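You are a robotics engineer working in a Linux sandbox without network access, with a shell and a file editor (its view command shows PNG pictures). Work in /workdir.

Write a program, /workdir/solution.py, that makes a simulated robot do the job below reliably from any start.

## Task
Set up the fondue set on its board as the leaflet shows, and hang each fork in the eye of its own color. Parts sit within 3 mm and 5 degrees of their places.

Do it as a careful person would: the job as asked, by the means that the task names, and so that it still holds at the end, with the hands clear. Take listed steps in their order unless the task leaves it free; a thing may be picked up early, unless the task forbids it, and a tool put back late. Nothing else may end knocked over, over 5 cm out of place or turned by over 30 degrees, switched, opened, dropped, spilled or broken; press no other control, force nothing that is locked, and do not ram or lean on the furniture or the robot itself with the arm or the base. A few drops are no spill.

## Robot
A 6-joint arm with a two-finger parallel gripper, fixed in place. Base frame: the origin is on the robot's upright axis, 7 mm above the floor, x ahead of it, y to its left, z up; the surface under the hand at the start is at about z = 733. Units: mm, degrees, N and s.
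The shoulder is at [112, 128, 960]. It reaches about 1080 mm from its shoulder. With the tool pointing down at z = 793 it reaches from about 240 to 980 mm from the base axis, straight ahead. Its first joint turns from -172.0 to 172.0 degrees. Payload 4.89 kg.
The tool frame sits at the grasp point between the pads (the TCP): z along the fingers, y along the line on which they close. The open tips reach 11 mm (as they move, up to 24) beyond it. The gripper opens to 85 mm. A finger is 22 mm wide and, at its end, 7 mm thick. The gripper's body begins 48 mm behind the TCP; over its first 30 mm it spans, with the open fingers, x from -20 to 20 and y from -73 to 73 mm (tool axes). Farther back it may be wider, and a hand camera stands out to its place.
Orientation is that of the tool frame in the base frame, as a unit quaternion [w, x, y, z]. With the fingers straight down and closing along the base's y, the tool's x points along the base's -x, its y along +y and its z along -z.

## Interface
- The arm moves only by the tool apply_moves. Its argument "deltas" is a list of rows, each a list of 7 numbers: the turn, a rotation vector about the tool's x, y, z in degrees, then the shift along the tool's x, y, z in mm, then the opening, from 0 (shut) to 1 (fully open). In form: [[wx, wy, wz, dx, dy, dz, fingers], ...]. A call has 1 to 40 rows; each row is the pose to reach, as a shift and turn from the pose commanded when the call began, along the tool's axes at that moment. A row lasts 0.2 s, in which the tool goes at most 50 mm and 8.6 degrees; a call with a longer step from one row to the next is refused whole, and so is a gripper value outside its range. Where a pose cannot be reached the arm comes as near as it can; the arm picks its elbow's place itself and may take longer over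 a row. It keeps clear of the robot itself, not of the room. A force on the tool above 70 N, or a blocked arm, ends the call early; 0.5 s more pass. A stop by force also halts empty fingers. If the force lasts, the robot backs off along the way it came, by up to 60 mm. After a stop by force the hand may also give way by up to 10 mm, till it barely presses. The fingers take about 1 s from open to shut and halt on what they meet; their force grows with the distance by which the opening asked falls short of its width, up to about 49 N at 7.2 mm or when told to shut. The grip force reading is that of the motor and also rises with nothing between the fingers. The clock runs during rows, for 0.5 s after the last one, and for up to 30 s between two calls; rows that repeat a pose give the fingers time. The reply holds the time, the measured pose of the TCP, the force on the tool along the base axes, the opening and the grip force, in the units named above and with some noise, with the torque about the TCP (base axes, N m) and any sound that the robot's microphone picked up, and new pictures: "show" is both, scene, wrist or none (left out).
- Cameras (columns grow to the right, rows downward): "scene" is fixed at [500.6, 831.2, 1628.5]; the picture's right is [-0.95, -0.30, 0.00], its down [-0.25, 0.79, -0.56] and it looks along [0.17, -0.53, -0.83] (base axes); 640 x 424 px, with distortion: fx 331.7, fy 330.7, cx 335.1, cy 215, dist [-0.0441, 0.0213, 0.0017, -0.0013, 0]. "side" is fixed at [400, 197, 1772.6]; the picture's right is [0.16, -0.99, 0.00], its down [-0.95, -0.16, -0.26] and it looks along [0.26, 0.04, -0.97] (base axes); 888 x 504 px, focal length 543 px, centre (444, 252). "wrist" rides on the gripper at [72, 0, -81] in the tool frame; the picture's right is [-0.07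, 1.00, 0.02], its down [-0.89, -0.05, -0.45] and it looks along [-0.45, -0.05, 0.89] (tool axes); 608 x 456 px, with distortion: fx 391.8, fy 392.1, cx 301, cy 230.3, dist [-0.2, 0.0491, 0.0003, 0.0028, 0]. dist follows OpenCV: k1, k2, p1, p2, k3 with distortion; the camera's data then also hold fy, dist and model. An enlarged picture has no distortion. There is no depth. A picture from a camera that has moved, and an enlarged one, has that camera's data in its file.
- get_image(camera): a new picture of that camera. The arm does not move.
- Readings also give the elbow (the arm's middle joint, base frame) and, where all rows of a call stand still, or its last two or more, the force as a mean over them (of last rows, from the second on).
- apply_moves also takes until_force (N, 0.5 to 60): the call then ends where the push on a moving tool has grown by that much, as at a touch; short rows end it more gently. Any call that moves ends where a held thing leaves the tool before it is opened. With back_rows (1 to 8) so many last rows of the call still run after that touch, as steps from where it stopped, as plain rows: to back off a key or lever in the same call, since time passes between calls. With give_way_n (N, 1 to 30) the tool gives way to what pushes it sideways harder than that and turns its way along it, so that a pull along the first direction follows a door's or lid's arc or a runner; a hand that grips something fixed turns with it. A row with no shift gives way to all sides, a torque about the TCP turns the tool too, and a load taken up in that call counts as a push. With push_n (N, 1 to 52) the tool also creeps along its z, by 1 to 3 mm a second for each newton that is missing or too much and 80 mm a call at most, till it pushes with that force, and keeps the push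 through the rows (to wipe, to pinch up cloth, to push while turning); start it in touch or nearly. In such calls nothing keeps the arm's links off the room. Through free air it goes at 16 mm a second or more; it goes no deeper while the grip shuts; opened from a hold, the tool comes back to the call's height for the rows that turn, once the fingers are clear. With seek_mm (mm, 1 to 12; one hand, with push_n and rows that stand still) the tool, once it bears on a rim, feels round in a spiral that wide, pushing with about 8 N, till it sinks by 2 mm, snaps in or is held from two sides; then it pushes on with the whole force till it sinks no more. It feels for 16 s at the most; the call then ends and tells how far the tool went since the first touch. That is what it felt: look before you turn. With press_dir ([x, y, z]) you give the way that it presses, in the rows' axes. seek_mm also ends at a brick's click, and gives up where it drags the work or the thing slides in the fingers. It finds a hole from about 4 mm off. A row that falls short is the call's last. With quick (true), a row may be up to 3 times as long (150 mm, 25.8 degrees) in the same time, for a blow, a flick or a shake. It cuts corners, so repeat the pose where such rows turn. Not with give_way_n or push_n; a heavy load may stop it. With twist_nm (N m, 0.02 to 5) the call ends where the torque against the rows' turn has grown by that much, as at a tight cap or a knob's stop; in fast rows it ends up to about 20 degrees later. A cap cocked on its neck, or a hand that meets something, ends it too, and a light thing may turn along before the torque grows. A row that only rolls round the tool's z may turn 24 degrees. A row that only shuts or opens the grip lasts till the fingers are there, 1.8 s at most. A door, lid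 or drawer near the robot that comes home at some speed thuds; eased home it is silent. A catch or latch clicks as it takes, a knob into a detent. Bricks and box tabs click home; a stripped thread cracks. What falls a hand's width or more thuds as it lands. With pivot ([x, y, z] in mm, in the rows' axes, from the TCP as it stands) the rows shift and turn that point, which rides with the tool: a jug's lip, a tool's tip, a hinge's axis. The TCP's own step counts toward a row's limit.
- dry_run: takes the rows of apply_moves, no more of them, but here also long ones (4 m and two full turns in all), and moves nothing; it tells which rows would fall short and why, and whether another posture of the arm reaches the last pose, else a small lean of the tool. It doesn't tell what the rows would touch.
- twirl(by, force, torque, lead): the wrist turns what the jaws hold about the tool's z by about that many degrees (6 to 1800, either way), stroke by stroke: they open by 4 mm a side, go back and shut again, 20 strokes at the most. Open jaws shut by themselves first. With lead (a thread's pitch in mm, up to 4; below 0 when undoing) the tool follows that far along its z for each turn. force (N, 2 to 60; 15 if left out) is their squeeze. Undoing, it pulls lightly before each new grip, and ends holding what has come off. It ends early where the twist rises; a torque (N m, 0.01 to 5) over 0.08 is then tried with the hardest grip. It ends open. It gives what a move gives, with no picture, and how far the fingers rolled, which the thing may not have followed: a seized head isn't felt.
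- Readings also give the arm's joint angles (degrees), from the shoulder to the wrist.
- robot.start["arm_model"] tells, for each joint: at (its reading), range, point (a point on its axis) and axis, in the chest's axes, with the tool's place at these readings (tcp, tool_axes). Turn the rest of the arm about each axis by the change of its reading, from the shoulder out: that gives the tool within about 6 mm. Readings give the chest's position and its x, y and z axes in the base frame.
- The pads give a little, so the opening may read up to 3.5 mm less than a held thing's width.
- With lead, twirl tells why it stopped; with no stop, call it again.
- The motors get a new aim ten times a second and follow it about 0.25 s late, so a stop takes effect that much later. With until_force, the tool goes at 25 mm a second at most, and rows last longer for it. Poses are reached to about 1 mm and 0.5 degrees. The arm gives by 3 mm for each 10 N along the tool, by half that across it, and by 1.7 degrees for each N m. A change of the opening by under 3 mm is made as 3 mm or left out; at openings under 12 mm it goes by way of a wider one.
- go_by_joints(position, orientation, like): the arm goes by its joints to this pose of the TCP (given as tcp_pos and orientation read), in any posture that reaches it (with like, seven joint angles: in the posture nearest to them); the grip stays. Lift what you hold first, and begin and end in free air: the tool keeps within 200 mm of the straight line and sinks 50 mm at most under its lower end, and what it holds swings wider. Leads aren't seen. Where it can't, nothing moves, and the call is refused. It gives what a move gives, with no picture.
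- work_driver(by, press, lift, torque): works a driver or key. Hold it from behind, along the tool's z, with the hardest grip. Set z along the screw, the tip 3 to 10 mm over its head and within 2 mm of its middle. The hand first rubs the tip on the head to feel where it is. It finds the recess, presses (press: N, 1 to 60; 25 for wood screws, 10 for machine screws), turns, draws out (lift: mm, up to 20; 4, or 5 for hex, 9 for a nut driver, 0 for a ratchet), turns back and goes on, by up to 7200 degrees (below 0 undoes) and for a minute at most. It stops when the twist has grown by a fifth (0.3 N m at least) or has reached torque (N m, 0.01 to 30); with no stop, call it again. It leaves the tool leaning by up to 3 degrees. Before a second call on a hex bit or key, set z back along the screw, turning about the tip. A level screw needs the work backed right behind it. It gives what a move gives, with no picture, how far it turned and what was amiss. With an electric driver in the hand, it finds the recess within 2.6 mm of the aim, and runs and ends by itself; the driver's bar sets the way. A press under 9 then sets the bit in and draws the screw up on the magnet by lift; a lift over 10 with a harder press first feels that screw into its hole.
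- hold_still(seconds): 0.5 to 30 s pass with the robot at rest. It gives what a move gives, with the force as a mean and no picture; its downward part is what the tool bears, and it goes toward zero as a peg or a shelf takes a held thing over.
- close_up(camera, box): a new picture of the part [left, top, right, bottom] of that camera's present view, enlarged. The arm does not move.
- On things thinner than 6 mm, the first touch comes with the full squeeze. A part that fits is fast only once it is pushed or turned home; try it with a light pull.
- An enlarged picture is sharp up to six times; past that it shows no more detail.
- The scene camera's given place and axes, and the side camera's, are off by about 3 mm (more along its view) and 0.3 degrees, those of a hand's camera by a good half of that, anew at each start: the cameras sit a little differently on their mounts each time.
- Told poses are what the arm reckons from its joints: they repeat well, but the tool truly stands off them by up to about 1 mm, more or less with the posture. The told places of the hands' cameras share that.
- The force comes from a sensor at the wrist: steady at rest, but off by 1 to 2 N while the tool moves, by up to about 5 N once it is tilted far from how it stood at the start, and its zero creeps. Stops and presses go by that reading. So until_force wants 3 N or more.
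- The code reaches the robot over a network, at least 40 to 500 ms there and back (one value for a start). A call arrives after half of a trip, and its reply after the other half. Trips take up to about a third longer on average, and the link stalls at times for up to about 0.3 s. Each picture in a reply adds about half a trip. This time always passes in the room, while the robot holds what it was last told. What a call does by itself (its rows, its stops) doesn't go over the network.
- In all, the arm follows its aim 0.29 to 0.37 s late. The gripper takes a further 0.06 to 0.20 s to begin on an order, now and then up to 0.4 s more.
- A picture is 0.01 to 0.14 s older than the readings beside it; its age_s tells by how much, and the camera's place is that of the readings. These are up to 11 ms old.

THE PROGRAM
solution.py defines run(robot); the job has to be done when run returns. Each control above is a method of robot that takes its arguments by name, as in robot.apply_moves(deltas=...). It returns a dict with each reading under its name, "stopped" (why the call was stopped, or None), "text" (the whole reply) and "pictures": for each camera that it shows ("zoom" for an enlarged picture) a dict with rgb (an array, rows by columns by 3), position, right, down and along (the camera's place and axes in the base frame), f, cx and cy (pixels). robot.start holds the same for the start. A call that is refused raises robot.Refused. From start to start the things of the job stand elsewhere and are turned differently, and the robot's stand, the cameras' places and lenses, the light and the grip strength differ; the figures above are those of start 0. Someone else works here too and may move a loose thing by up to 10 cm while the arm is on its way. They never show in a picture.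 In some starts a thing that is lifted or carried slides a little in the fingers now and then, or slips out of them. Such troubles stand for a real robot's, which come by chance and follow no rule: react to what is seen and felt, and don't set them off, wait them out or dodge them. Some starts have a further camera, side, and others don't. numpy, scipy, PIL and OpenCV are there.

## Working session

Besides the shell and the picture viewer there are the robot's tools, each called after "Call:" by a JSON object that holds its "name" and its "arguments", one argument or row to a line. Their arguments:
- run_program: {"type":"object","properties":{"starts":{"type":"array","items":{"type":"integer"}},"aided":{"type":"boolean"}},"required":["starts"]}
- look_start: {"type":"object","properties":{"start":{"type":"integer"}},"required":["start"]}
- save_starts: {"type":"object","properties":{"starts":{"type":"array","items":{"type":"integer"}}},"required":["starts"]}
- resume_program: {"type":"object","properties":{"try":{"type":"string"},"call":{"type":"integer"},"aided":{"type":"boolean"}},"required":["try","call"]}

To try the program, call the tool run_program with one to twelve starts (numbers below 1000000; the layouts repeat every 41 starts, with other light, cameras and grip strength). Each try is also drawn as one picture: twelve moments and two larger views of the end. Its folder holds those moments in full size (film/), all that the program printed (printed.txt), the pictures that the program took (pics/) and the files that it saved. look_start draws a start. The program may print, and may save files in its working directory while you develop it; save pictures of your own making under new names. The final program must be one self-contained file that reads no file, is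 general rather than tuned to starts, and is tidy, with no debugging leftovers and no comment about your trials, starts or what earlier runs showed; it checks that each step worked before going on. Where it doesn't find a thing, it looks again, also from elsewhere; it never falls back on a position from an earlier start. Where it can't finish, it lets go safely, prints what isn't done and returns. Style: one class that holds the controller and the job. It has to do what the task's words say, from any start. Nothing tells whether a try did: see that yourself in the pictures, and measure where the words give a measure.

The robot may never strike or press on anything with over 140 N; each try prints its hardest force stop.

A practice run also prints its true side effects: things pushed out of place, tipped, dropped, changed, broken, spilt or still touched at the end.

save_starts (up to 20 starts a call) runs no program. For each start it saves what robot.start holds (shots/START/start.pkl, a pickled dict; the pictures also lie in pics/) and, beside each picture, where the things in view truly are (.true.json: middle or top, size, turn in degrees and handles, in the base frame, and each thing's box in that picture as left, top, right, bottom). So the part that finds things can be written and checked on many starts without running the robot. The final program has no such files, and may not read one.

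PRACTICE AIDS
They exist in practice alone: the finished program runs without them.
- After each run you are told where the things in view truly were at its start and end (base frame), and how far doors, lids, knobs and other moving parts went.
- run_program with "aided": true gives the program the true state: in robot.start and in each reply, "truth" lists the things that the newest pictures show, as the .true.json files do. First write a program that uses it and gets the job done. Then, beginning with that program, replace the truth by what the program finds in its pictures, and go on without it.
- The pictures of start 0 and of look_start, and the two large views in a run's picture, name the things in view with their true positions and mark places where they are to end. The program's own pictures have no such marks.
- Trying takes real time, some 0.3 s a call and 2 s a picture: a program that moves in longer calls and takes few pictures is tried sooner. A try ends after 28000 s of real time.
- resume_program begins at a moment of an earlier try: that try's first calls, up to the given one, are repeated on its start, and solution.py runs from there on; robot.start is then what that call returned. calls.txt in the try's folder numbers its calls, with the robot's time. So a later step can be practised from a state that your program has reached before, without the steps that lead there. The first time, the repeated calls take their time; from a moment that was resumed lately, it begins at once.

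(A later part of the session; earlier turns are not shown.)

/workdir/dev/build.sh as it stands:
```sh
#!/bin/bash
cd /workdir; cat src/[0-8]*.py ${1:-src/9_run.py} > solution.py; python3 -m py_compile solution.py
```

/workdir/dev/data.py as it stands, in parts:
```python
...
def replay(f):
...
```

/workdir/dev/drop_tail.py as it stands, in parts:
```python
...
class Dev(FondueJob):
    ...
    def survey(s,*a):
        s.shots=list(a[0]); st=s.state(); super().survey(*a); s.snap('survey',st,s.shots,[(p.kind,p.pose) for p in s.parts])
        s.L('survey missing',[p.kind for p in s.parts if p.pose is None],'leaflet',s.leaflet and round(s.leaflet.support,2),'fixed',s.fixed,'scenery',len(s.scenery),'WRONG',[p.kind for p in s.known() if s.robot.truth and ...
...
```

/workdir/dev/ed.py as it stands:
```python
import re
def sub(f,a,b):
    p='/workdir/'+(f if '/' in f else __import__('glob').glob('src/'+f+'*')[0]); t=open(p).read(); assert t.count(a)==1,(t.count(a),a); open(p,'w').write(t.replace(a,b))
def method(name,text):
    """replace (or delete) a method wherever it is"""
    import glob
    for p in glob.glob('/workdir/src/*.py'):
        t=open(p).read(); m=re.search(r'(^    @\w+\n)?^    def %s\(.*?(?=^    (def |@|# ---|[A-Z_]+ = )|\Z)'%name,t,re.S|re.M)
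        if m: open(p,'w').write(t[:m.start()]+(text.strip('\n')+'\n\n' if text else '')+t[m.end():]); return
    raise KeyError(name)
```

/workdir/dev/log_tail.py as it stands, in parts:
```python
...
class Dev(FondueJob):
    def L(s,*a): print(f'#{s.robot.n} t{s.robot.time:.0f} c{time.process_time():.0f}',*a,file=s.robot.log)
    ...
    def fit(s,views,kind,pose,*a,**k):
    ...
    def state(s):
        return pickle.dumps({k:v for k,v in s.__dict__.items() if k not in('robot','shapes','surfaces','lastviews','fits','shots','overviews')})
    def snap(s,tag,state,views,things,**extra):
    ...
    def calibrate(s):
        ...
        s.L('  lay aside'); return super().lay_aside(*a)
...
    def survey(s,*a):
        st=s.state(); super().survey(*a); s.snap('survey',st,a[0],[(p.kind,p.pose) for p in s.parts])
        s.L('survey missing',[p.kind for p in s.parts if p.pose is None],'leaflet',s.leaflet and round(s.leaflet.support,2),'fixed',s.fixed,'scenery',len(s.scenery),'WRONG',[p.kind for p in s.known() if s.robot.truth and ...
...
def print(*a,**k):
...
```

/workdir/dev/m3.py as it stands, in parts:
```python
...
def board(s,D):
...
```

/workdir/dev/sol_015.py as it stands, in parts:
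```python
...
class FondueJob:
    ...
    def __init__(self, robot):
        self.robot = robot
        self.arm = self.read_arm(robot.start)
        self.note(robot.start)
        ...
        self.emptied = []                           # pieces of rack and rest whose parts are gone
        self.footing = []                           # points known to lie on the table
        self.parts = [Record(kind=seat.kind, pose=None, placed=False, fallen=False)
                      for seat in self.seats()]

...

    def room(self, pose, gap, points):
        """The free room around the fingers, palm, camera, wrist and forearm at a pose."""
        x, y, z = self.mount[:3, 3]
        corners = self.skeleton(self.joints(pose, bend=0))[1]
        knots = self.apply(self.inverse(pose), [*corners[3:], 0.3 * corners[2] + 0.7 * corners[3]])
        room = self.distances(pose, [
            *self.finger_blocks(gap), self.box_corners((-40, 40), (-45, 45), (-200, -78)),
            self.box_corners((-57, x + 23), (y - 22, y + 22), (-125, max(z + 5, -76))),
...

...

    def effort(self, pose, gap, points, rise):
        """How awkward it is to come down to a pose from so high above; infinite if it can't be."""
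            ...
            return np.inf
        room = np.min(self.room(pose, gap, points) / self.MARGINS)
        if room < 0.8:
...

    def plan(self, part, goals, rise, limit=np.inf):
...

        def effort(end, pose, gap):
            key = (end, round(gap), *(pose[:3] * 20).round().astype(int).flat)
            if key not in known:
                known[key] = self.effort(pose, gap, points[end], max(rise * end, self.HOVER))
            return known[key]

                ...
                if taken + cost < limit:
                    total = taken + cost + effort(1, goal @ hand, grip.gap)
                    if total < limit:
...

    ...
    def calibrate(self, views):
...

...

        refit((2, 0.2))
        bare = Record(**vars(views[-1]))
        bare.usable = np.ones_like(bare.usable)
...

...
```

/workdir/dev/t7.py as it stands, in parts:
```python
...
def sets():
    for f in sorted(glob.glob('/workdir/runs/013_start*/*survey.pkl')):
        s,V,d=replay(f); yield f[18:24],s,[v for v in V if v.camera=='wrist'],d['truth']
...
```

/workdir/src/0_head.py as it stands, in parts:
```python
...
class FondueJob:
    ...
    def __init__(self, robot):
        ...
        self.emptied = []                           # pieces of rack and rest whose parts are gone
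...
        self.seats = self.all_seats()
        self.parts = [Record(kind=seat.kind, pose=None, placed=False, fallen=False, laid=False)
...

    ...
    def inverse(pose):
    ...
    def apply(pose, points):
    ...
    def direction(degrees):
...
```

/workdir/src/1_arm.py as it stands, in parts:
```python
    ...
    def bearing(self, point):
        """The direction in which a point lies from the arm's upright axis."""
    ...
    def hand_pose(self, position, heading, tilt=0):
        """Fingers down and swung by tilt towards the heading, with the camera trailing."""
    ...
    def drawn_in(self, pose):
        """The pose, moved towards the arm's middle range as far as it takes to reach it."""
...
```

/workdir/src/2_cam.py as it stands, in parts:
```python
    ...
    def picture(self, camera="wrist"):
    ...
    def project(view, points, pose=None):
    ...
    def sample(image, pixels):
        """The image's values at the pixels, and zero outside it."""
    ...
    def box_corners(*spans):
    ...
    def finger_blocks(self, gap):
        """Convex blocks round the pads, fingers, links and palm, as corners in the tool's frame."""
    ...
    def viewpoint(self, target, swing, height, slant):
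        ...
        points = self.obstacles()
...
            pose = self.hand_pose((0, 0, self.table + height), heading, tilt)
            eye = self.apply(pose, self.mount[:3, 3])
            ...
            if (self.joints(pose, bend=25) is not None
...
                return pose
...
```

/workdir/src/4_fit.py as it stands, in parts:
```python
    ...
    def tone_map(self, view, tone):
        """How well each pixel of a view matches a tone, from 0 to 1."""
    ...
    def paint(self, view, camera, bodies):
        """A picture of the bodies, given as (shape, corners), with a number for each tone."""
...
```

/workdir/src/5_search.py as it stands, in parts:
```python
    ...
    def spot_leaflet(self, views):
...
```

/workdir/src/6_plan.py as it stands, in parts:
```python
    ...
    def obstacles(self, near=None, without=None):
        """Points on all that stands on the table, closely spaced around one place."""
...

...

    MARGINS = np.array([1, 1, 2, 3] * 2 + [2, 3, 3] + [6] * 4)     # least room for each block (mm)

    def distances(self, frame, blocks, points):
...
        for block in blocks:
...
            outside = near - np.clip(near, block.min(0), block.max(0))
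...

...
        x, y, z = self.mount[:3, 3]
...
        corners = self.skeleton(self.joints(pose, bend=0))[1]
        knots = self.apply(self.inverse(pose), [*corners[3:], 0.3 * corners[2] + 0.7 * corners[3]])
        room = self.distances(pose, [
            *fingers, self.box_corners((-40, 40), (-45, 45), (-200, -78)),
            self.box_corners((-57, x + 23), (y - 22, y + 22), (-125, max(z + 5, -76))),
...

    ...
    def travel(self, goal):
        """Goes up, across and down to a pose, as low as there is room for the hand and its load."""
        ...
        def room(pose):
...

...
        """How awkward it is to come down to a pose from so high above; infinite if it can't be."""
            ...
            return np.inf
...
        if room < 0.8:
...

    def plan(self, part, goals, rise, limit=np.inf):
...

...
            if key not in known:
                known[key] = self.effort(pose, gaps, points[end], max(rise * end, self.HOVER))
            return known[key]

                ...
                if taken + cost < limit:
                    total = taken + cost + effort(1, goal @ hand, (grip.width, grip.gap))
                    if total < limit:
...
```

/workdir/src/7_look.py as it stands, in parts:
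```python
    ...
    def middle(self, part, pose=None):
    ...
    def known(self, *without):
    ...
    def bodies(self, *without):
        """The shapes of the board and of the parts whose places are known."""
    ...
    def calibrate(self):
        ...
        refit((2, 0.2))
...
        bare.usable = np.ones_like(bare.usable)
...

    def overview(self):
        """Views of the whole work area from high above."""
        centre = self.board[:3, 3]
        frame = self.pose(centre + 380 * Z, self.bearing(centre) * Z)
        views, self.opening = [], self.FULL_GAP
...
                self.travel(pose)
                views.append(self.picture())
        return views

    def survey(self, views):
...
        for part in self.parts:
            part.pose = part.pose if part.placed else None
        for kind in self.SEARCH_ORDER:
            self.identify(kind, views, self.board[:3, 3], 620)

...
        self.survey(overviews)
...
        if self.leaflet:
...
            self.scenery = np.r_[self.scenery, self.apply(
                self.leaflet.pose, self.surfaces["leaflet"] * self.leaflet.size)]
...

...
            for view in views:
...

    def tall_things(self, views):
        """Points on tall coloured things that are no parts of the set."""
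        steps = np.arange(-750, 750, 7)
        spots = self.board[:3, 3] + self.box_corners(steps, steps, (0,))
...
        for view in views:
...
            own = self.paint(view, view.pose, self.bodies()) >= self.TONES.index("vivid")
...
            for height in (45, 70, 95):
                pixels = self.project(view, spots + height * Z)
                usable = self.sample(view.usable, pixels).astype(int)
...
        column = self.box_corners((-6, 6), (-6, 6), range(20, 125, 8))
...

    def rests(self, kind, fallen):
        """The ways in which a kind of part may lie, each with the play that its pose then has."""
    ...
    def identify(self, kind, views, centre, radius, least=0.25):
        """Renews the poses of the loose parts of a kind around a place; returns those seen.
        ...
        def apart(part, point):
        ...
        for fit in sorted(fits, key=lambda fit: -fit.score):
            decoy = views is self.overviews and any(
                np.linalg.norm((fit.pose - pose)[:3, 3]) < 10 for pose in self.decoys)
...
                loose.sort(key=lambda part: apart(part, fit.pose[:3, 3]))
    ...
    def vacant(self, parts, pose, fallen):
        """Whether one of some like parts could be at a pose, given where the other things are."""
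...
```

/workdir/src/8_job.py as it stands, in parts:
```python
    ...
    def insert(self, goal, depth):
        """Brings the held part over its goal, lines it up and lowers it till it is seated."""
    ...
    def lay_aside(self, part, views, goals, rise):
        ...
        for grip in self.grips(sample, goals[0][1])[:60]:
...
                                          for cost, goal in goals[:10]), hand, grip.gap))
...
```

View /workdir/v/a.jpg

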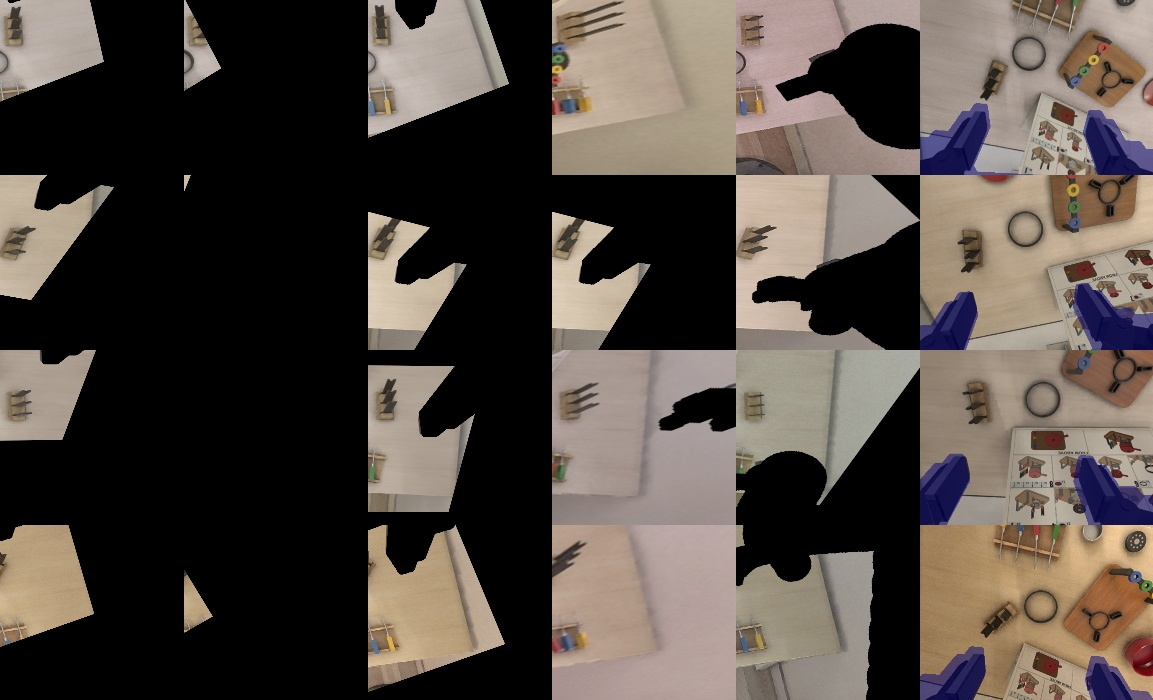

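```bash
cd /workdir; python - <<'E'
import sys; sys.path.insert(0,'dev')
from ed import *
sub('0','''        self.footing = []                           # points known to lie on the table
''','''        self.borders, self.fences = [], []          # planes round the table, and before walls
''')
method('on_table','''
    def on_table(self, points):
        """How far points lie within the borders of the table."""
        return np.min([offset - points @ normal for normal, offset in self.borders], 0)
''')
method('distances','''
    def distances(self, frame, blocks, points):
        """How far each block, given by its corners in a frame, is from points, table and walls."""
        local, result = self.apply(self.inverse(frame), points).astype(np.float32), []
        for block in blocks:
            corners = self.apply(frame, block)
            near = local[points[:, 2] > corners[:, 2].min() - (100 if len(block) == 1 else 25)]
            outside = near - np.clip(near, block.min(0), block.max(0))
            result.append(min(np.einsum("ij,ij->i", outside, outside).min(initial=1e6) ** 0.5,
                              *(offset - (corners @ normal).max()
                                for normal, offset in [(-Z, -self.table), *self.fences])))
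        return np.array(result)
''')
sub('6','''    def room(self, pose, gap, points):
        """The free room around the fingers, palm, camera, wrist and forearm at a pose."""
        x, y, z = self.mount[:3, 3]
''','''    def room(self, pose, gaps, points):
        """The free room around fingers, palm, camera, wrist and forearm, at one or more gaps."""
        x, y, z = self.mount[:3, 3]
        fingers = map(np.concatenate, zip(*map(self.finger_blocks, np.atleast_1d(gaps))))
''')
sub('6','*self.finger_blocks(gap), self.box_corners((-40, 40)','*fingers, self.box_corners((-40, 40)')
sub('6','def effort(self, pose, gap, points, rise):','def effort(self, pose, gaps, points, rise):')
sub('6','room = np.min(self.room(pose, gap, points) / self.MARGINS)','room = np.min(self.room(pose, gaps, points) / self.MARGINS)')
sub('6','''        def effort(end, pose, gap):
            key = (end, round(gap), *(pose[:3] * 20).round().astype(int).flat)
            if key not in known:
                known[key] = self.effort(pose, gap,''','''        def effort(end, pose, gaps):
            key = (end, gaps, *(pose[:3] * 20).round().astype(int).flat)
            if key not in known:
                known[key] = self.effort(pose, gaps,''')
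sub('6','effort(1, goal @ hand, grip.gap)','effort(1, goal @ hand, (grip.width, grip.gap))')
sub('8','''            hand = self.inverse(sample.pose) @ grip.pick
            hands.append((grip.cost + min(cost + self.effort(goal @ hand, grip.gap, points, rise)''','''            hand, gaps = self.inverse(sample.pose) @ grip.pick, (grip.width, grip.gap)
            hands.append((grip.cost + min(cost + self.effort(goal @ hand, gaps, points, rise)''')
sub('2','self.room(pose, self.FULL_GAP, points).min() > 10','self.room(pose, self.FULL_GAP, points).min() > 15')
sub('2','''        for share, tilt in itertools.product((1, 0.7, 0.45, 0.2), range(0, 50, 5)):
            heading = self.bearing(target) + share * swing
''','''        for turn, tilt in itertools.product((swing, 0.7 * swing, 0.4 * swing, 0, -25, 25),
                                            range(0, 45, 5)):
            heading = self.bearing(target) + turn
''')
method('fences','')
method('overview','''
    def overview(self):
        """Views of the whole work area from high above."""
        centre = self.board[:3, 3]
        frame = self.pose(centre + 380 * Z, self.bearing(centre) * Z)
        views, self.opening = [], self.FULL_GAP
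        for x, y, heading, tilt in ((-190, -230, -12, -12), (-100, -200, -70, 0), (50, -230, -12, -5),
                                    (50, 20, 0, -5), (-190, 20, 0, -12), (-190, 270, 13, -12),
                                    (50, 270, 13, -5), (80, 440, 22, 8), (-60, 440, 22, 5)):
            pose = self.drawn_in(frame @ self.hand_pose((x, y, 0), heading, tilt))
            if pose is not None and self.room(pose, self.FULL_GAP, self.obstacles()).min() > 15:
                self.travel(pose)
                views.append(self.picture())
        return views
''')
sub('7','bare = Record(**vars(views[-1]))','bare = Record(**vars(overviews[0]))')
method('survey','''
    def survey(self, views):
        """Notes where the loose parts lie."""
        self.overviews = views
        for part in self.parts:
            part.pose = part.pose if part.placed else None
        for kind in self.SEARCH_ORDER:
            self.identify(kind, views, self.board[:3, 3], 620)

    def explore(self):
        """Finds the board, the leaflet, the parts, the table's borders and other tall things."""
        overviews = self.calibrate()
        views = overviews + [self.picture(camera) for camera in self.trim if camera != "wrist"]
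        self.leaflet = self.spot_leaflet(views)
        self.survey(overviews)
        spots = [self.middle(part) for part in self.known()]
        spots += list(self.apply(self.board, self.box_corners((-110, 110), (-80, 80), (0,))))
        self.scenery, heading = self.tall_things(views), self.bearing(self.board[:3, 3]) - 90
        if self.leaflet:
            heading = self.heading(self.leaflet.pose[:, 0])
            spots += list(self.apply(self.leaflet.pose, [180 * X, -180 * X]))
            self.scenery = np.r_[self.scenery, self.apply(
                self.leaflet.pose, self.surfaces["leaflet"] * self.leaflet.size)]
        normal, rim = self.table_edge(views, spots, heading - 90 + np.arange(-30, 31))
        for side in (0, 90, 180, 270):
            outward = self.direction(self.heading(normal) + side)
            last = np.max(spots @ outward)
            if side % 180:
                rim = self.table_edge(views, spots, self.heading(outward) + np.arange(-1, 2))[1]
                self.fences.append((outward, last + (rim or 300) + 50))
            self.borders.append((outward, last + (side != 180 and rim or 30)))

    def table_edge(self, views, spots, headings):
        """The clearest edge beyond the spots: its normal, and its distance if it shows at all."""
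        def rated(normal):
            along, distances = np.cross(Z, normal), np.arange(20, 420, 3)
            lengths = np.linspace(np.min(spots @ along), np.max(spots @ along), 40)
            grid = ((np.max(spots @ normal) + distances)[:, None, None] * normal
                    + lengths[:, None] * along + self.table * Z)
            hits, seen = 0, 20
            for view in views:
                pixels = self.project(view, grid)
                colours = self.sample(self.tone_map(view, "rgb"), pixels)
                usable = ndimage.minimum_filter1d(self.sample(view.usable, pixels), 5, axis=0)
                slope = np.linalg.norm(np.gradient(colours, axis=0), axis=2)
                hits = hits + np.sum(np.clip(slope / 0.04 - 0.3, 0, 1) * usable, 1)
                seen = seen + usable.sum(1)
            return np.max(hits / seen), normal, distances[np.argmax(hits / seen)]

        score, normal, distance = max(map(rated, self.direction(headings)), key=lambda edge: edge[0])
        return normal, distance if score > 0.45 else None
''')
method('tall_things','''
    def tall_things(self, views):
        """Points on tall coloured things that are no parts of the set."""
        steps = np.arange(-750, 750, 7)
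        spots = self.board[:3, 3] + self.box_corners(steps, steps, (0,))
        spots, seen, hits = spots[cKDTree(self.obstacles()[:, :2]).query(spots[:, :2])[0] > 45], 0, 0
        for view in views:
            marks = [self.tone_map(view, colour) > 0.05 for colour in self.COLOURS]
            own = self.paint(view, view.pose, self.bodies()) >= self.TONES.index("vivid")
            foreign = (np.any([mark * (mark.mean() < 0.15) for mark in marks], 0)
                       & ~ndimage.binary_dilation(own, iterations=5)).astype(np.uint8)
            for height in (45, 70, 95):
                pixels = self.project(view, spots + height * Z)
                usable = self.sample(view.usable, pixels).astype(int)
                seen, hits = seen + usable, hits + usable * self.sample(foreign, pixels)
        column = self.box_corners((-6, 6), (-6, 6), range(20, 125, 8))
        return (spots[(seen >= 6) & (hits > 0.7 * seen), None] + column).reshape(-1, 3)
''')
sub('7','''            decoy = views is self.overviews and any(
                np.linalg.norm((fit.pose - pose)[:3, 3]) < 10 for pose in self.decoys)
            if loose and not decoy and self.vacant(loose, fit.pose, fallen):''','''            decoy = views is self.overviews and any(
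                np.linalg.norm((fit.pose - pose)[:3, 3]) < 10 for pose in self.decoys)
            stray = seen and apart(seen[0], fit.pose[:3, 3]) > 100
            if loose and not decoy and not stray and self.vacant(loose, fit.pose, fallen):''')
f='dev/log_tail.py'
sub(f,'''    def survey(s,*a):''','''    def explore(s):
        super().explore(); s.L('borders',[(round(s.heading(n)),round(o)) for n,o in s.borders],'fences',[round(o) for n,o in s.fences],'scenery',len(s.scenery)); s.snap('explore',s.state(),s.overviews+s.shots[-2:],[])
    def survey(s,*a):''')
sub(f,'s.shots=list(a[0]); st=s.state(); super().survey(*a); s.snap(\'survey\',st,s.shots,','st=s.state(); super().survey(*a); s.snap(\'survey\',st,a[0],')
E
dev/build.sh dev/off_tail.py; cat > dev/t8.py <<'E'
from data import *
o=[]
for r in ('017_start3','017_start18','014_start4','017_start13','017_start22','017_start6','017_start12','015_start24'):
    _,V,d=replay(r+'/*survey.pkl'); s,_,_=replay(r+'/*find_cup.pkl'); s.scenery=np.zeros((0,3)); s.borders=[]; s.fences=[]
    W=[v for v in V if v.camera=='wrist']; s.calibrate=lambda:W; s.picture=lambda c:([v for v in V if v.camera==c]+V[:1])[0]
    t=time.time(); s.explore(); print(r,'%.0fs'%(time.time()-t),len(s.scenery),[p.pose[:2,3].round() for p in s.known() if p.kind=='leg'])
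    G=s.board[:3,3]+np.stack(np.meshgrid(np.arange(500,-500,-5.),np.arange(850,-850,-5.),0,indexing='ij'),-1)[:,:,0]
    I=sum(s.sample(v.rgb*v.usable[...,None],s.project(v,G)).astype(float) for v in W)/np.maximum(1,sum(s.sample(v.usable,s.project(v,G)).astype(float) for v in W))[...,None]
    I=I[...,::-1].astype(np.uint8).copy(); I[abs(s.on_table(G))<3]=(255,0,0)
    for n,q in s.fences: I[abs(G@n-q)<3]=(0,0,255)
    I[cKDTree(s.tall_things(V)[:,:2].tolist()+s.scenery[:len(s.scenery)-len(s.surfaces['leaflet']),:2].tolist()+[[0,0]]).query(G[...,:2])[0]<4]=(255,0,255); o.append(I)
cv2.imwrite('v/a.jpg',np.vstack([np.hstack(o[:4]),np.hstack(o[4:])]))
E
python dev/t8.py
```

```text
017_start3 17s 10876 [array([1014.,  -25.])]
017_start18 16s 10652 [array([ 392., -750.]), array([ 346., -686.])]
014_start4 12s 7516 [array([ 913., -100.]), array([ 841., -115.]), array([ 877., -108.])]
017_start13 16s 12108 [array([925.,  51.]), array([990.,   8.]), array([957.,  29.])]
017_start22 17s 5724 [array([912., -63.]), array([873., -57.]), array([834., -52.])]
017_start6 17s 9756 [array([ 795., -267.]), array([ 724., -231.]), array([ 759., -249.])]
017_start12 16s 10372 [array([ 855., -154.]), array([ 930., -140.]), array([ 893., -147.])]
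015_start24 14s 9420 [array([ 847., -204.]), array([ 774., -193.]), array([ 811., -199.])]
```

```bash
cd /workdir && wc -l src/*.py && cat src/0_head.py src/1_arm.py src/2_cam.py
```

```text
  106 src/0_head.py
  123 src/1_arm.py
  123 src/2_cam.py
  122 src/3_shapes.py
  181 src/4_fit.py
  173 src/5_search.py
  228 src/6_plan.py
  286 src/7_look.py
  300 src/8_job.py
    4 src/9_run.py
 1646 total
"""Sets up the fondue set on its board and hangs each fork in the eye of its colour.

Poses are 4 x 4 matrices in the base frame (mm). The shapes of the parts are given at their
nominal size; the size of the set at hand is measured on the board.
"""
import itertools
from types import SimpleNamespace as Record

import cv2
import numpy as np
from scipy import ndimage
from scipy.spatial import cKDTree
from scipy.spatial.transform import Rotation

X, Y, Z = np.eye(3)


class FondueJob:
    """The arm's controller, the search for the parts in pictures, and the job itself."""

    FULL_GAP = 85.0
    HOVER = 55.0                            # height from which the hand comes down on a part
    POISE = 35.0                            # height over its seat at which a held part is looked at
    ROUND = ("cup", "cover", "ring", "lid")
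    SEARCH_ORDER = ("lid", "pot", "ring", "blue fork", "green fork", "yellow fork", "red fork",
                    "cover", "leg", "cup")

    def __init__(self, robot):
        self.robot = robot
        self.arm = self.read_arm(robot.start)
        self.note(robot.start)
        self.aim, self.opening = self.tool.copy(), self.FULL_GAP
        pictures = robot.start["pictures"]
        self.mount = self.inverse(self.tool) @ self.camera_pose(pictures["wrist"])
        self.trim = {camera: np.eye(4) for camera in pictures}
        self.fixed = [camera for camera in pictures if camera != "wrist"]
        self.shapes = self.all_shapes()
        self.surfaces = self.all_surfaces()
        self.scale, self.table = 0.96, 738.0        # rough until the board is measured
        self.board = self.leaflet = self.held = self.hold = self.grip = None
        self.colours, self.scenery = self.COLOURS, np.zeros((0, 3))
        self.overviews = []
        self.decoys = []                            # poses at which a part was sought in vain
        self.emptied = []                           # pieces of rack and rest whose parts are gone
        self.borders, self.fences = [], []          # planes round the table, and before walls
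        self.seats = self.all_seats()
        self.parts = [Record(kind=seat.kind, pose=None, placed=False, fallen=False, laid=False)
                      for seat in self.seats]

    # ------------------------------------------------------------------ poses

    @staticmethod
    def pose(position=(0, 0, 0), *turns):
        """The pose at a position, turned by rotation vectors (degrees) about its own axes."""
        result = np.eye(4)
        result[:3, 3] = position
        for turn in turns:
            result[:3, :3] = result[:3, :3] @ cv2.Rodrigues(np.radians(turn, dtype=float))[0]
        return result

    @classmethod
    def turn(cls, *turns):
        return cls.pose((0, 0, 0), *turns)

    @staticmethod
    def shifted(pose, shift):
        result = pose.copy()
        result[:3, 3] += shift
        return result

    @staticmethod
    def inverse(pose):
        return np.linalg.inv(pose)

    @staticmethod
    def apply(pose, points):
        return np.asarray(points, float) @ pose[:3, :3].T + pose[:3, 3]

    @classmethod
    def step(cls, start, end):
        """The turn (degrees) and the shift from one pose to another, in the first one's axes."""
        change = cls.inverse(start) @ end
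        return Rotation.from_matrix(change[:3, :3]).as_rotvec(degrees=True), change[:3, 3]

    @classmethod
    def between(cls, start, end, share):
        turn, shift = cls.step(start, end)
        return start @ cls.pose(shift * share, turn * share)

    @staticmethod
    def heading(vector):
        return np.degrees(np.arctan2(vector[1], vector[0]))

    @staticmethod
    def direction(degrees):
        angle = np.radians(degrees)
        return np.stack([np.cos(angle), np.sin(angle), np.zeros_like(angle)], -1)

    @staticmethod
    def wrapped(angle, period=360):
        return (angle + period / 2) % period - period / 2

    @staticmethod
    def angle(a, b):
        return np.degrees(np.arccos(np.clip(np.dot(a, b), -1, 1)))

    # ------------------------------------------------------------------ arm

    def read_arm(self, start):
        """Takes the lengths of the links and the joints' ranges from the arm's model."""
        model = start["arm_model"]
        point, across = np.array(model["point"]), np.array(model["axis"][1])
        tcp, along = np.array(model["tcp"]), np.array(model["axis"][6])
        hand = (tcp - point[5]) @ along
        wrist = tcp - hand * along
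        links = [point[3] - point[1], point[4] - point[3], wrist - point[4]]
        upper, fore, offset = (np.linalg.norm(np.cross(link, across)) for link in links)
        return Record(base=point[0] + start["chest position"], upper=upper, fore=fore,
                      offset=offset, hand=hand, aside=(wrist - point[0]) @ across,
                      limits=np.delete(np.array(model["range"]), 2, 0))

    def joints(self, pose, bend=12):
        """The joint angles for a pose of the tool, elbow up, or None if it is out of reach."""
        arm, along = self.arm, pose[:3, 2]
        wrist = pose[:3, 3] - arm.hand * along - arm.base
        radius = np.hypot(*wrist[:2])
        if radius < 2 * arm.aside:
            return None
        swing = self.heading(wrist) - np.degrees(np.arcsin(arm.aside / radius))
        ahead, across = self.direction(swing), self.direction(swing + 90)
        pitch = np.arctan2(along @ ahead, -along[2])
        axis = -np.cos(pitch) * ahead - np.sin(pitch) * Z
        out, up = wrist @ ahead - arm.offset * np.cos(pitch), wrist[2] + arm.offset * axis[2]
        cosine = (out ** 2 + up ** 2 - arm.upper ** 2 - arm.fore ** 2) / (2 * arm.upper * arm.fore)
        if not -0.9 < cosine < np.cos(np.radians(bend)):
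            return None
        elbow = np.arccos(cosine)
        lean = np.arctan2(out, up) - np.arctan2(arm.fore * np.sin(elbow),
                                                arm.upper + arm.fore * cosine)
        roll = np.arctan2(-axis @ pose[:3, 1], axis @ pose[:3, 0])
        angles = np.array([swing, *np.degrees([lean, elbow, lean + elbow + pitch]),
                           self.angle(across, along), np.degrees(roll)])
        inside = np.all(angles > arm.limits[:, 0] + 1) and np.all(angles < arm.limits[:, 1] - 1)
        return angles if inside and 18 < angles[4] < 162 else None

    def skeleton(self, angles):
        """The tool's pose at these joint angles, and the arm's corners from shoulder to wrist."""
        arm = self.arm
        swing, lean, elbow, pitch, yaw, roll = angles
        frame = self.pose(arm.base, swing * Z, lean * Y)
        corners = list(self.apply(frame, [arm.aside * Y, arm.aside * Y + arm.upper * Z]))
        for link in (self.pose(arm.upper * Z, elbow * Y), self.pose(arm.fore * Z, -pitch * Y),
                     self.pose(arm.aside * Y), self.pose(arm.offset * X, (90 - yaw) * X)):
            frame = frame @ link
            corners.append(frame[:3, 3])
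        return frame @ self.pose(-arm.hand * Z, 180 * Y, roll * Z), np.array(corners)

    def bearing(self, point):
        """The direction in which a point lies from the arm's upright axis."""
        return self.heading(point - self.arm.base)

    def hand_pose(self, position, heading, tilt=0):
        """Fingers down and swung by tilt towards the heading, with the camera trailing."""
        return self.pose(position, heading * Z, (180 - tilt) * Y)

    def drawn_in(self, pose):
        """The pose, moved towards the arm's middle range as far as it takes to reach it."""
        outward = self.direction(self.bearing(pose[:3, 3] - self.arm.hand * pose[:3, 2]))
        far = np.hypot(*(pose[:3, 3] - self.arm.base)[:2]) > 600
        for distance in range(0, 200, 5):
            nearer = self.shifted(pose, outward * (-distance if far else distance))
            if self.joints(nearer, bend=8) is not None:
                return nearer
        return None

    def note(self, reply):
        """Keeps the readings of a reply."""
        w, x, y, z = reply["orientation"]
        self.tool = self.pose(reply["tcp_pos"])
        self.tool[:3, :3] = Rotation.from_quat([x, y, z, w]).as_matrix()
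        self.angles = np.delete(np.array(reply["joint angles"], float), 2)
        self.force = np.array(reply.get("mean force", reply["contact_force"]), float)
        self.gap = reply["finger_gap"]

    def follow(self, poses, **options):
        """Leads the tool through the poses; returns why it was stopped, or None."""
        for first in range(0, len(poses), 40):
            batch = poses[first:first + 40]
            rows = [np.r_[(*self.step(self.aim, pose), self.opening / self.FULL_GAP)].tolist()
                    for pose in batch]
            reply = self.robot.apply_moves(deltas=rows, **options)
            self.note(reply)
            turn, shift = self.step(batch[-1], self.tool)
            astray = np.linalg.norm(shift) > 8 or np.linalg.norm(turn) > 3
            lost = self.held and (self.gap < self.hold.width - 3.5
                                  or "left the tool" in (reply["stopped"] or ""))
            if reply["stopped"] or astray or lost:
                self.aim = self.tool.copy()
                if lost:
                    self.lose_part()
                return reply["stopped"] or "the arm fell short"
            free = np.linalg.norm(self.force) < 6
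            self.aim = self.between(batch[-1], self.tool, 0.3 if free else 0)
        return None

    def line(self, goal, pace=30.0, **options):
        """Moves straight to a pose, by at most pace mm a row."""
        turn, shift = self.step(self.aim, goal)
        count = int(max(np.linalg.norm(shift) / pace, np.linalg.norm(turn) / 7)) + 1
        return self.follow([self.between(self.aim, goal, (i + 1) / count) for i in range(count)],
                           **options)

    def settle(self, goal, within=0.35):
        """Moves to a pose close by and corrects what the arm's friction leaves over."""
        for _ in range(4):
            self.line(goal, pace=8)
            if np.linalg.norm((self.tool - goal)[:2, 3]) < within:
                break

    def set_fingers(self, gap):
        rows = 3 + int(abs(self.gap - gap) / 17)
        self.opening = float(np.clip(gap, 0, self.FULL_GAP))
        self.follow([self.aim] * rows)

    @staticmethod
    def tip_reach(gap):
        """How far the finger tips stand out beyond the TCP at an opening."""
        return np.sqrt(57.2 ** 2 - (gap / 2 - 5) ** 2) - 32.5

    # ------------------------------------------------------------------ cameras

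    @staticmethod
    def camera_pose(picture):
        result = np.eye(4)
        axes = np.array([picture[key] for key in ("right", "down", "along")], float)
        result[:3, :3] = Rotation.from_matrix(axes.T).as_matrix()
        result[:3, 3] = picture["position"]
        return result

    @staticmethod
    def lens(picture):
        return np.array([[picture["f"], 0, picture["cx"]],
                         [0, picture.get("fy", picture["f"]), picture["cy"]], [0, 0, 1.0]])

    def view_of(self, camera, picture):
        """A picture freed of distortion, with its camera and the pixels that the robot hides."""
        rgb, lens = np.ascontiguousarray(picture["rgb"], np.uint8), self.lens(picture)
        usable = np.ones(rgb.shape[:2], np.uint8)
        if picture.get("dist") is not None:
            maps = cv2.initUndistortRectifyMap(lens, np.array(picture["dist"], float), None, lens,
                                               rgb.shape[1::-1], cv2.CV_32FC1)
            rgb = cv2.remap(rgb, *maps, cv2.INTER_CUBIC)
            usable = cv2.remap(usable, *maps, cv2.INTER_NEAREST)
        told = self.camera_pose(picture)
        tool = told @ self.inverse(self.mount) if camera == "wrist" else self.tool
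        view = Record(camera=camera, rgb=rgb, lens=lens, told=told, tool=tool, usable=usable,
                      pose=told @ self.trim[camera], maps={})
        self.mask_robot(view)
        return view

    def picture(self, camera="wrist"):
        return self.view_of(camera, self.robot.get_image(camera=camera)["pictures"][camera])

    def close_up(self, points, margin, camera="wrist"):
        """An enlarged view that holds the points and a margin (mm) around them."""
        picture = self.robot.start["pictures"][camera]
        place = self.tool @ self.mount if camera == "wrist" else self.camera_pose(picture)
        local = self.apply(self.inverse(place @ self.trim[camera]), np.reshape(points, (-1, 3)))
        depth = np.maximum(local[:, 2:], 20)
        rays = np.c_[np.clip(local[:, :2] / depth, -1.1, 1.1), np.ones(len(local))]
        pixels = cv2.projectPoints(rays, np.zeros(3), np.zeros(3), self.lens(picture),
                                   np.array(picture.get("dist", np.zeros(5)), float))[0][:, 0]
        size = np.array(picture["rgb"].shape[1::-1], float)
        border = margin * picture["f"] / depth
        low = np.clip((pixels - border).min(0), 0, size)
        high = np.clip((pixels + border).max(0), 0, size)
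        half = size / 2 * np.clip(np.max((high - low) / size), 1 / 6, 1)
        if half[0] > 0.43 * size[0]:
            return self.picture(camera)
        middle = np.clip((low + high) / 2, half, size - half)
        reply = self.robot.close_up(camera=camera, box=np.r_[middle - half, middle + half].tolist())
        return self.view_of(camera, reply["pictures"]["zoom"])

    @staticmethod
    def project(view, points, pose=None):
        pose = view.pose if pose is None else pose
        local = (np.asarray(points, float) - pose[:3, 3]) @ pose[:3, :3]
        flat = local[..., :2] / np.maximum(local[..., 2:], 5)
        return flat * view.lens[[0, 1], [0, 1]] + view.lens[:2, 2]

    @staticmethod
    def pixel_size(view, point):
        return abs((point - view.pose[:3, 3]) @ view.pose[:3, 2]) / view.lens[0, 0]

    @staticmethod
    def sample(image, pixels):
        """The image's values at the pixels, and zero outside it."""
        flat = np.asarray(pixels, np.float32).reshape(-1, 2)
        grid = np.pad(flat, ((0, 512 - len(flat) % 512), (0, 0))).reshape(-1, 512, 2)
        values = cv2.remap(image, grid, None, cv2.INTER_LINEAR).reshape(-1, *image.shape[2:])
        return values[:len(flat)].reshape(np.shape(pixels)[:-1] + image.shape[2:])

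    @staticmethod
    def box_corners(*spans):
        return np.array(list(itertools.product(*spans)), float)

    def finger_blocks(self, gap):
        """Convex blocks round the pads, fingers, links and palm, as corners in the tool's frame."""
        tip, inner = self.tip_reach(gap), gap / 2
        knuckle = self.box_corners((-19, 19), (inner, inner + 32), (tip - 56, tip - 42))
        blocks = [self.box_corners((-11, 11), (inner, inner + 7.5), (tip - 38, tip)),
                  self.box_corners((-8, 8), (inner + 7, inner + 15), (tip - 38, tip - 6.5)),
                  self.box_corners((-19, 19), (inner, inner + 15), (tip - 56, tip - 37)),
                  np.r_[knuckle, self.box_corners((-19, 19), (6, 68), (-70,))]]
        palm = self.box_corners((-19, 19), (-30, 30), (-70, -48))
        return [block * (1, side, 1) for block in blocks for side in (1, -1)] + [palm]

    def mask_robot(self, view):
        blocks = [self.apply(view.tool, block) for block in self.finger_blocks(self.gap)]
        hidden = np.zeros_like(view.usable)
        for block in blocks:
            hull = cv2.convexHull(self.project(view, block).round().astype(np.int32))
            cv2.fillConvexPoly(hidden, hull, 1)
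            cv2.polylines(hidden, [hull], True, 1,
                          int(min(3 / self.pixel_size(view, view.tool[:3, 3]), 80)) + 2)
        if view.camera != "wrist":
            chain = np.r_[self.skeleton(self.angles)[1],
                          self.apply(view.tool, [-105 * Z, self.mount[:3, 3] - 15 * Z])]
            for a, b, radius in zip(chain, chain[1:], (75, 75, 60, 62, 62, 48, 30)):
                for point in np.linspace(a, b, 12):
                    if (point - view.pose[:3, 3]) @ view.pose[:3, 2] > 100:
                        cv2.circle(hidden, self.project(view, point).astype(int).tolist(),
                                   int(radius / self.pixel_size(view, point)), 1, -1)
        view.usable[hidden > 0] = 0

    def viewpoint(self, target, swing, height, slant):
        """A pose, so high over the table, from which the hand's camera sees the target."""
        points = self.obstacles()
        for turn, tilt in itertools.product((swing, 0.7 * swing, 0.4 * swing, 0, -25, 25),
                                            range(0, 45, 5)):
            heading = self.bearing(target) + turn
            pose = self.hand_pose((0, 0, self.table + height), heading, tilt)
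            eye = self.apply(pose, self.mount[:3, 3])
            back = (eye[2] - target[2]) * np.tan(np.radians(tilt + slant))
            pose[:2, 3] = (target - back * self.direction(heading) - eye)[:2]
            if (self.joints(pose, bend=25) is not None
                    and self.room(pose, self.FULL_GAP, points).min() > 15):
                return pose
        heading = self.bearing(target)
        spot = self.arm.base + 550 * self.direction(heading + swing / 6)
        return self.hand_pose((*spot[:2], self.table + 380), heading, 30)
```

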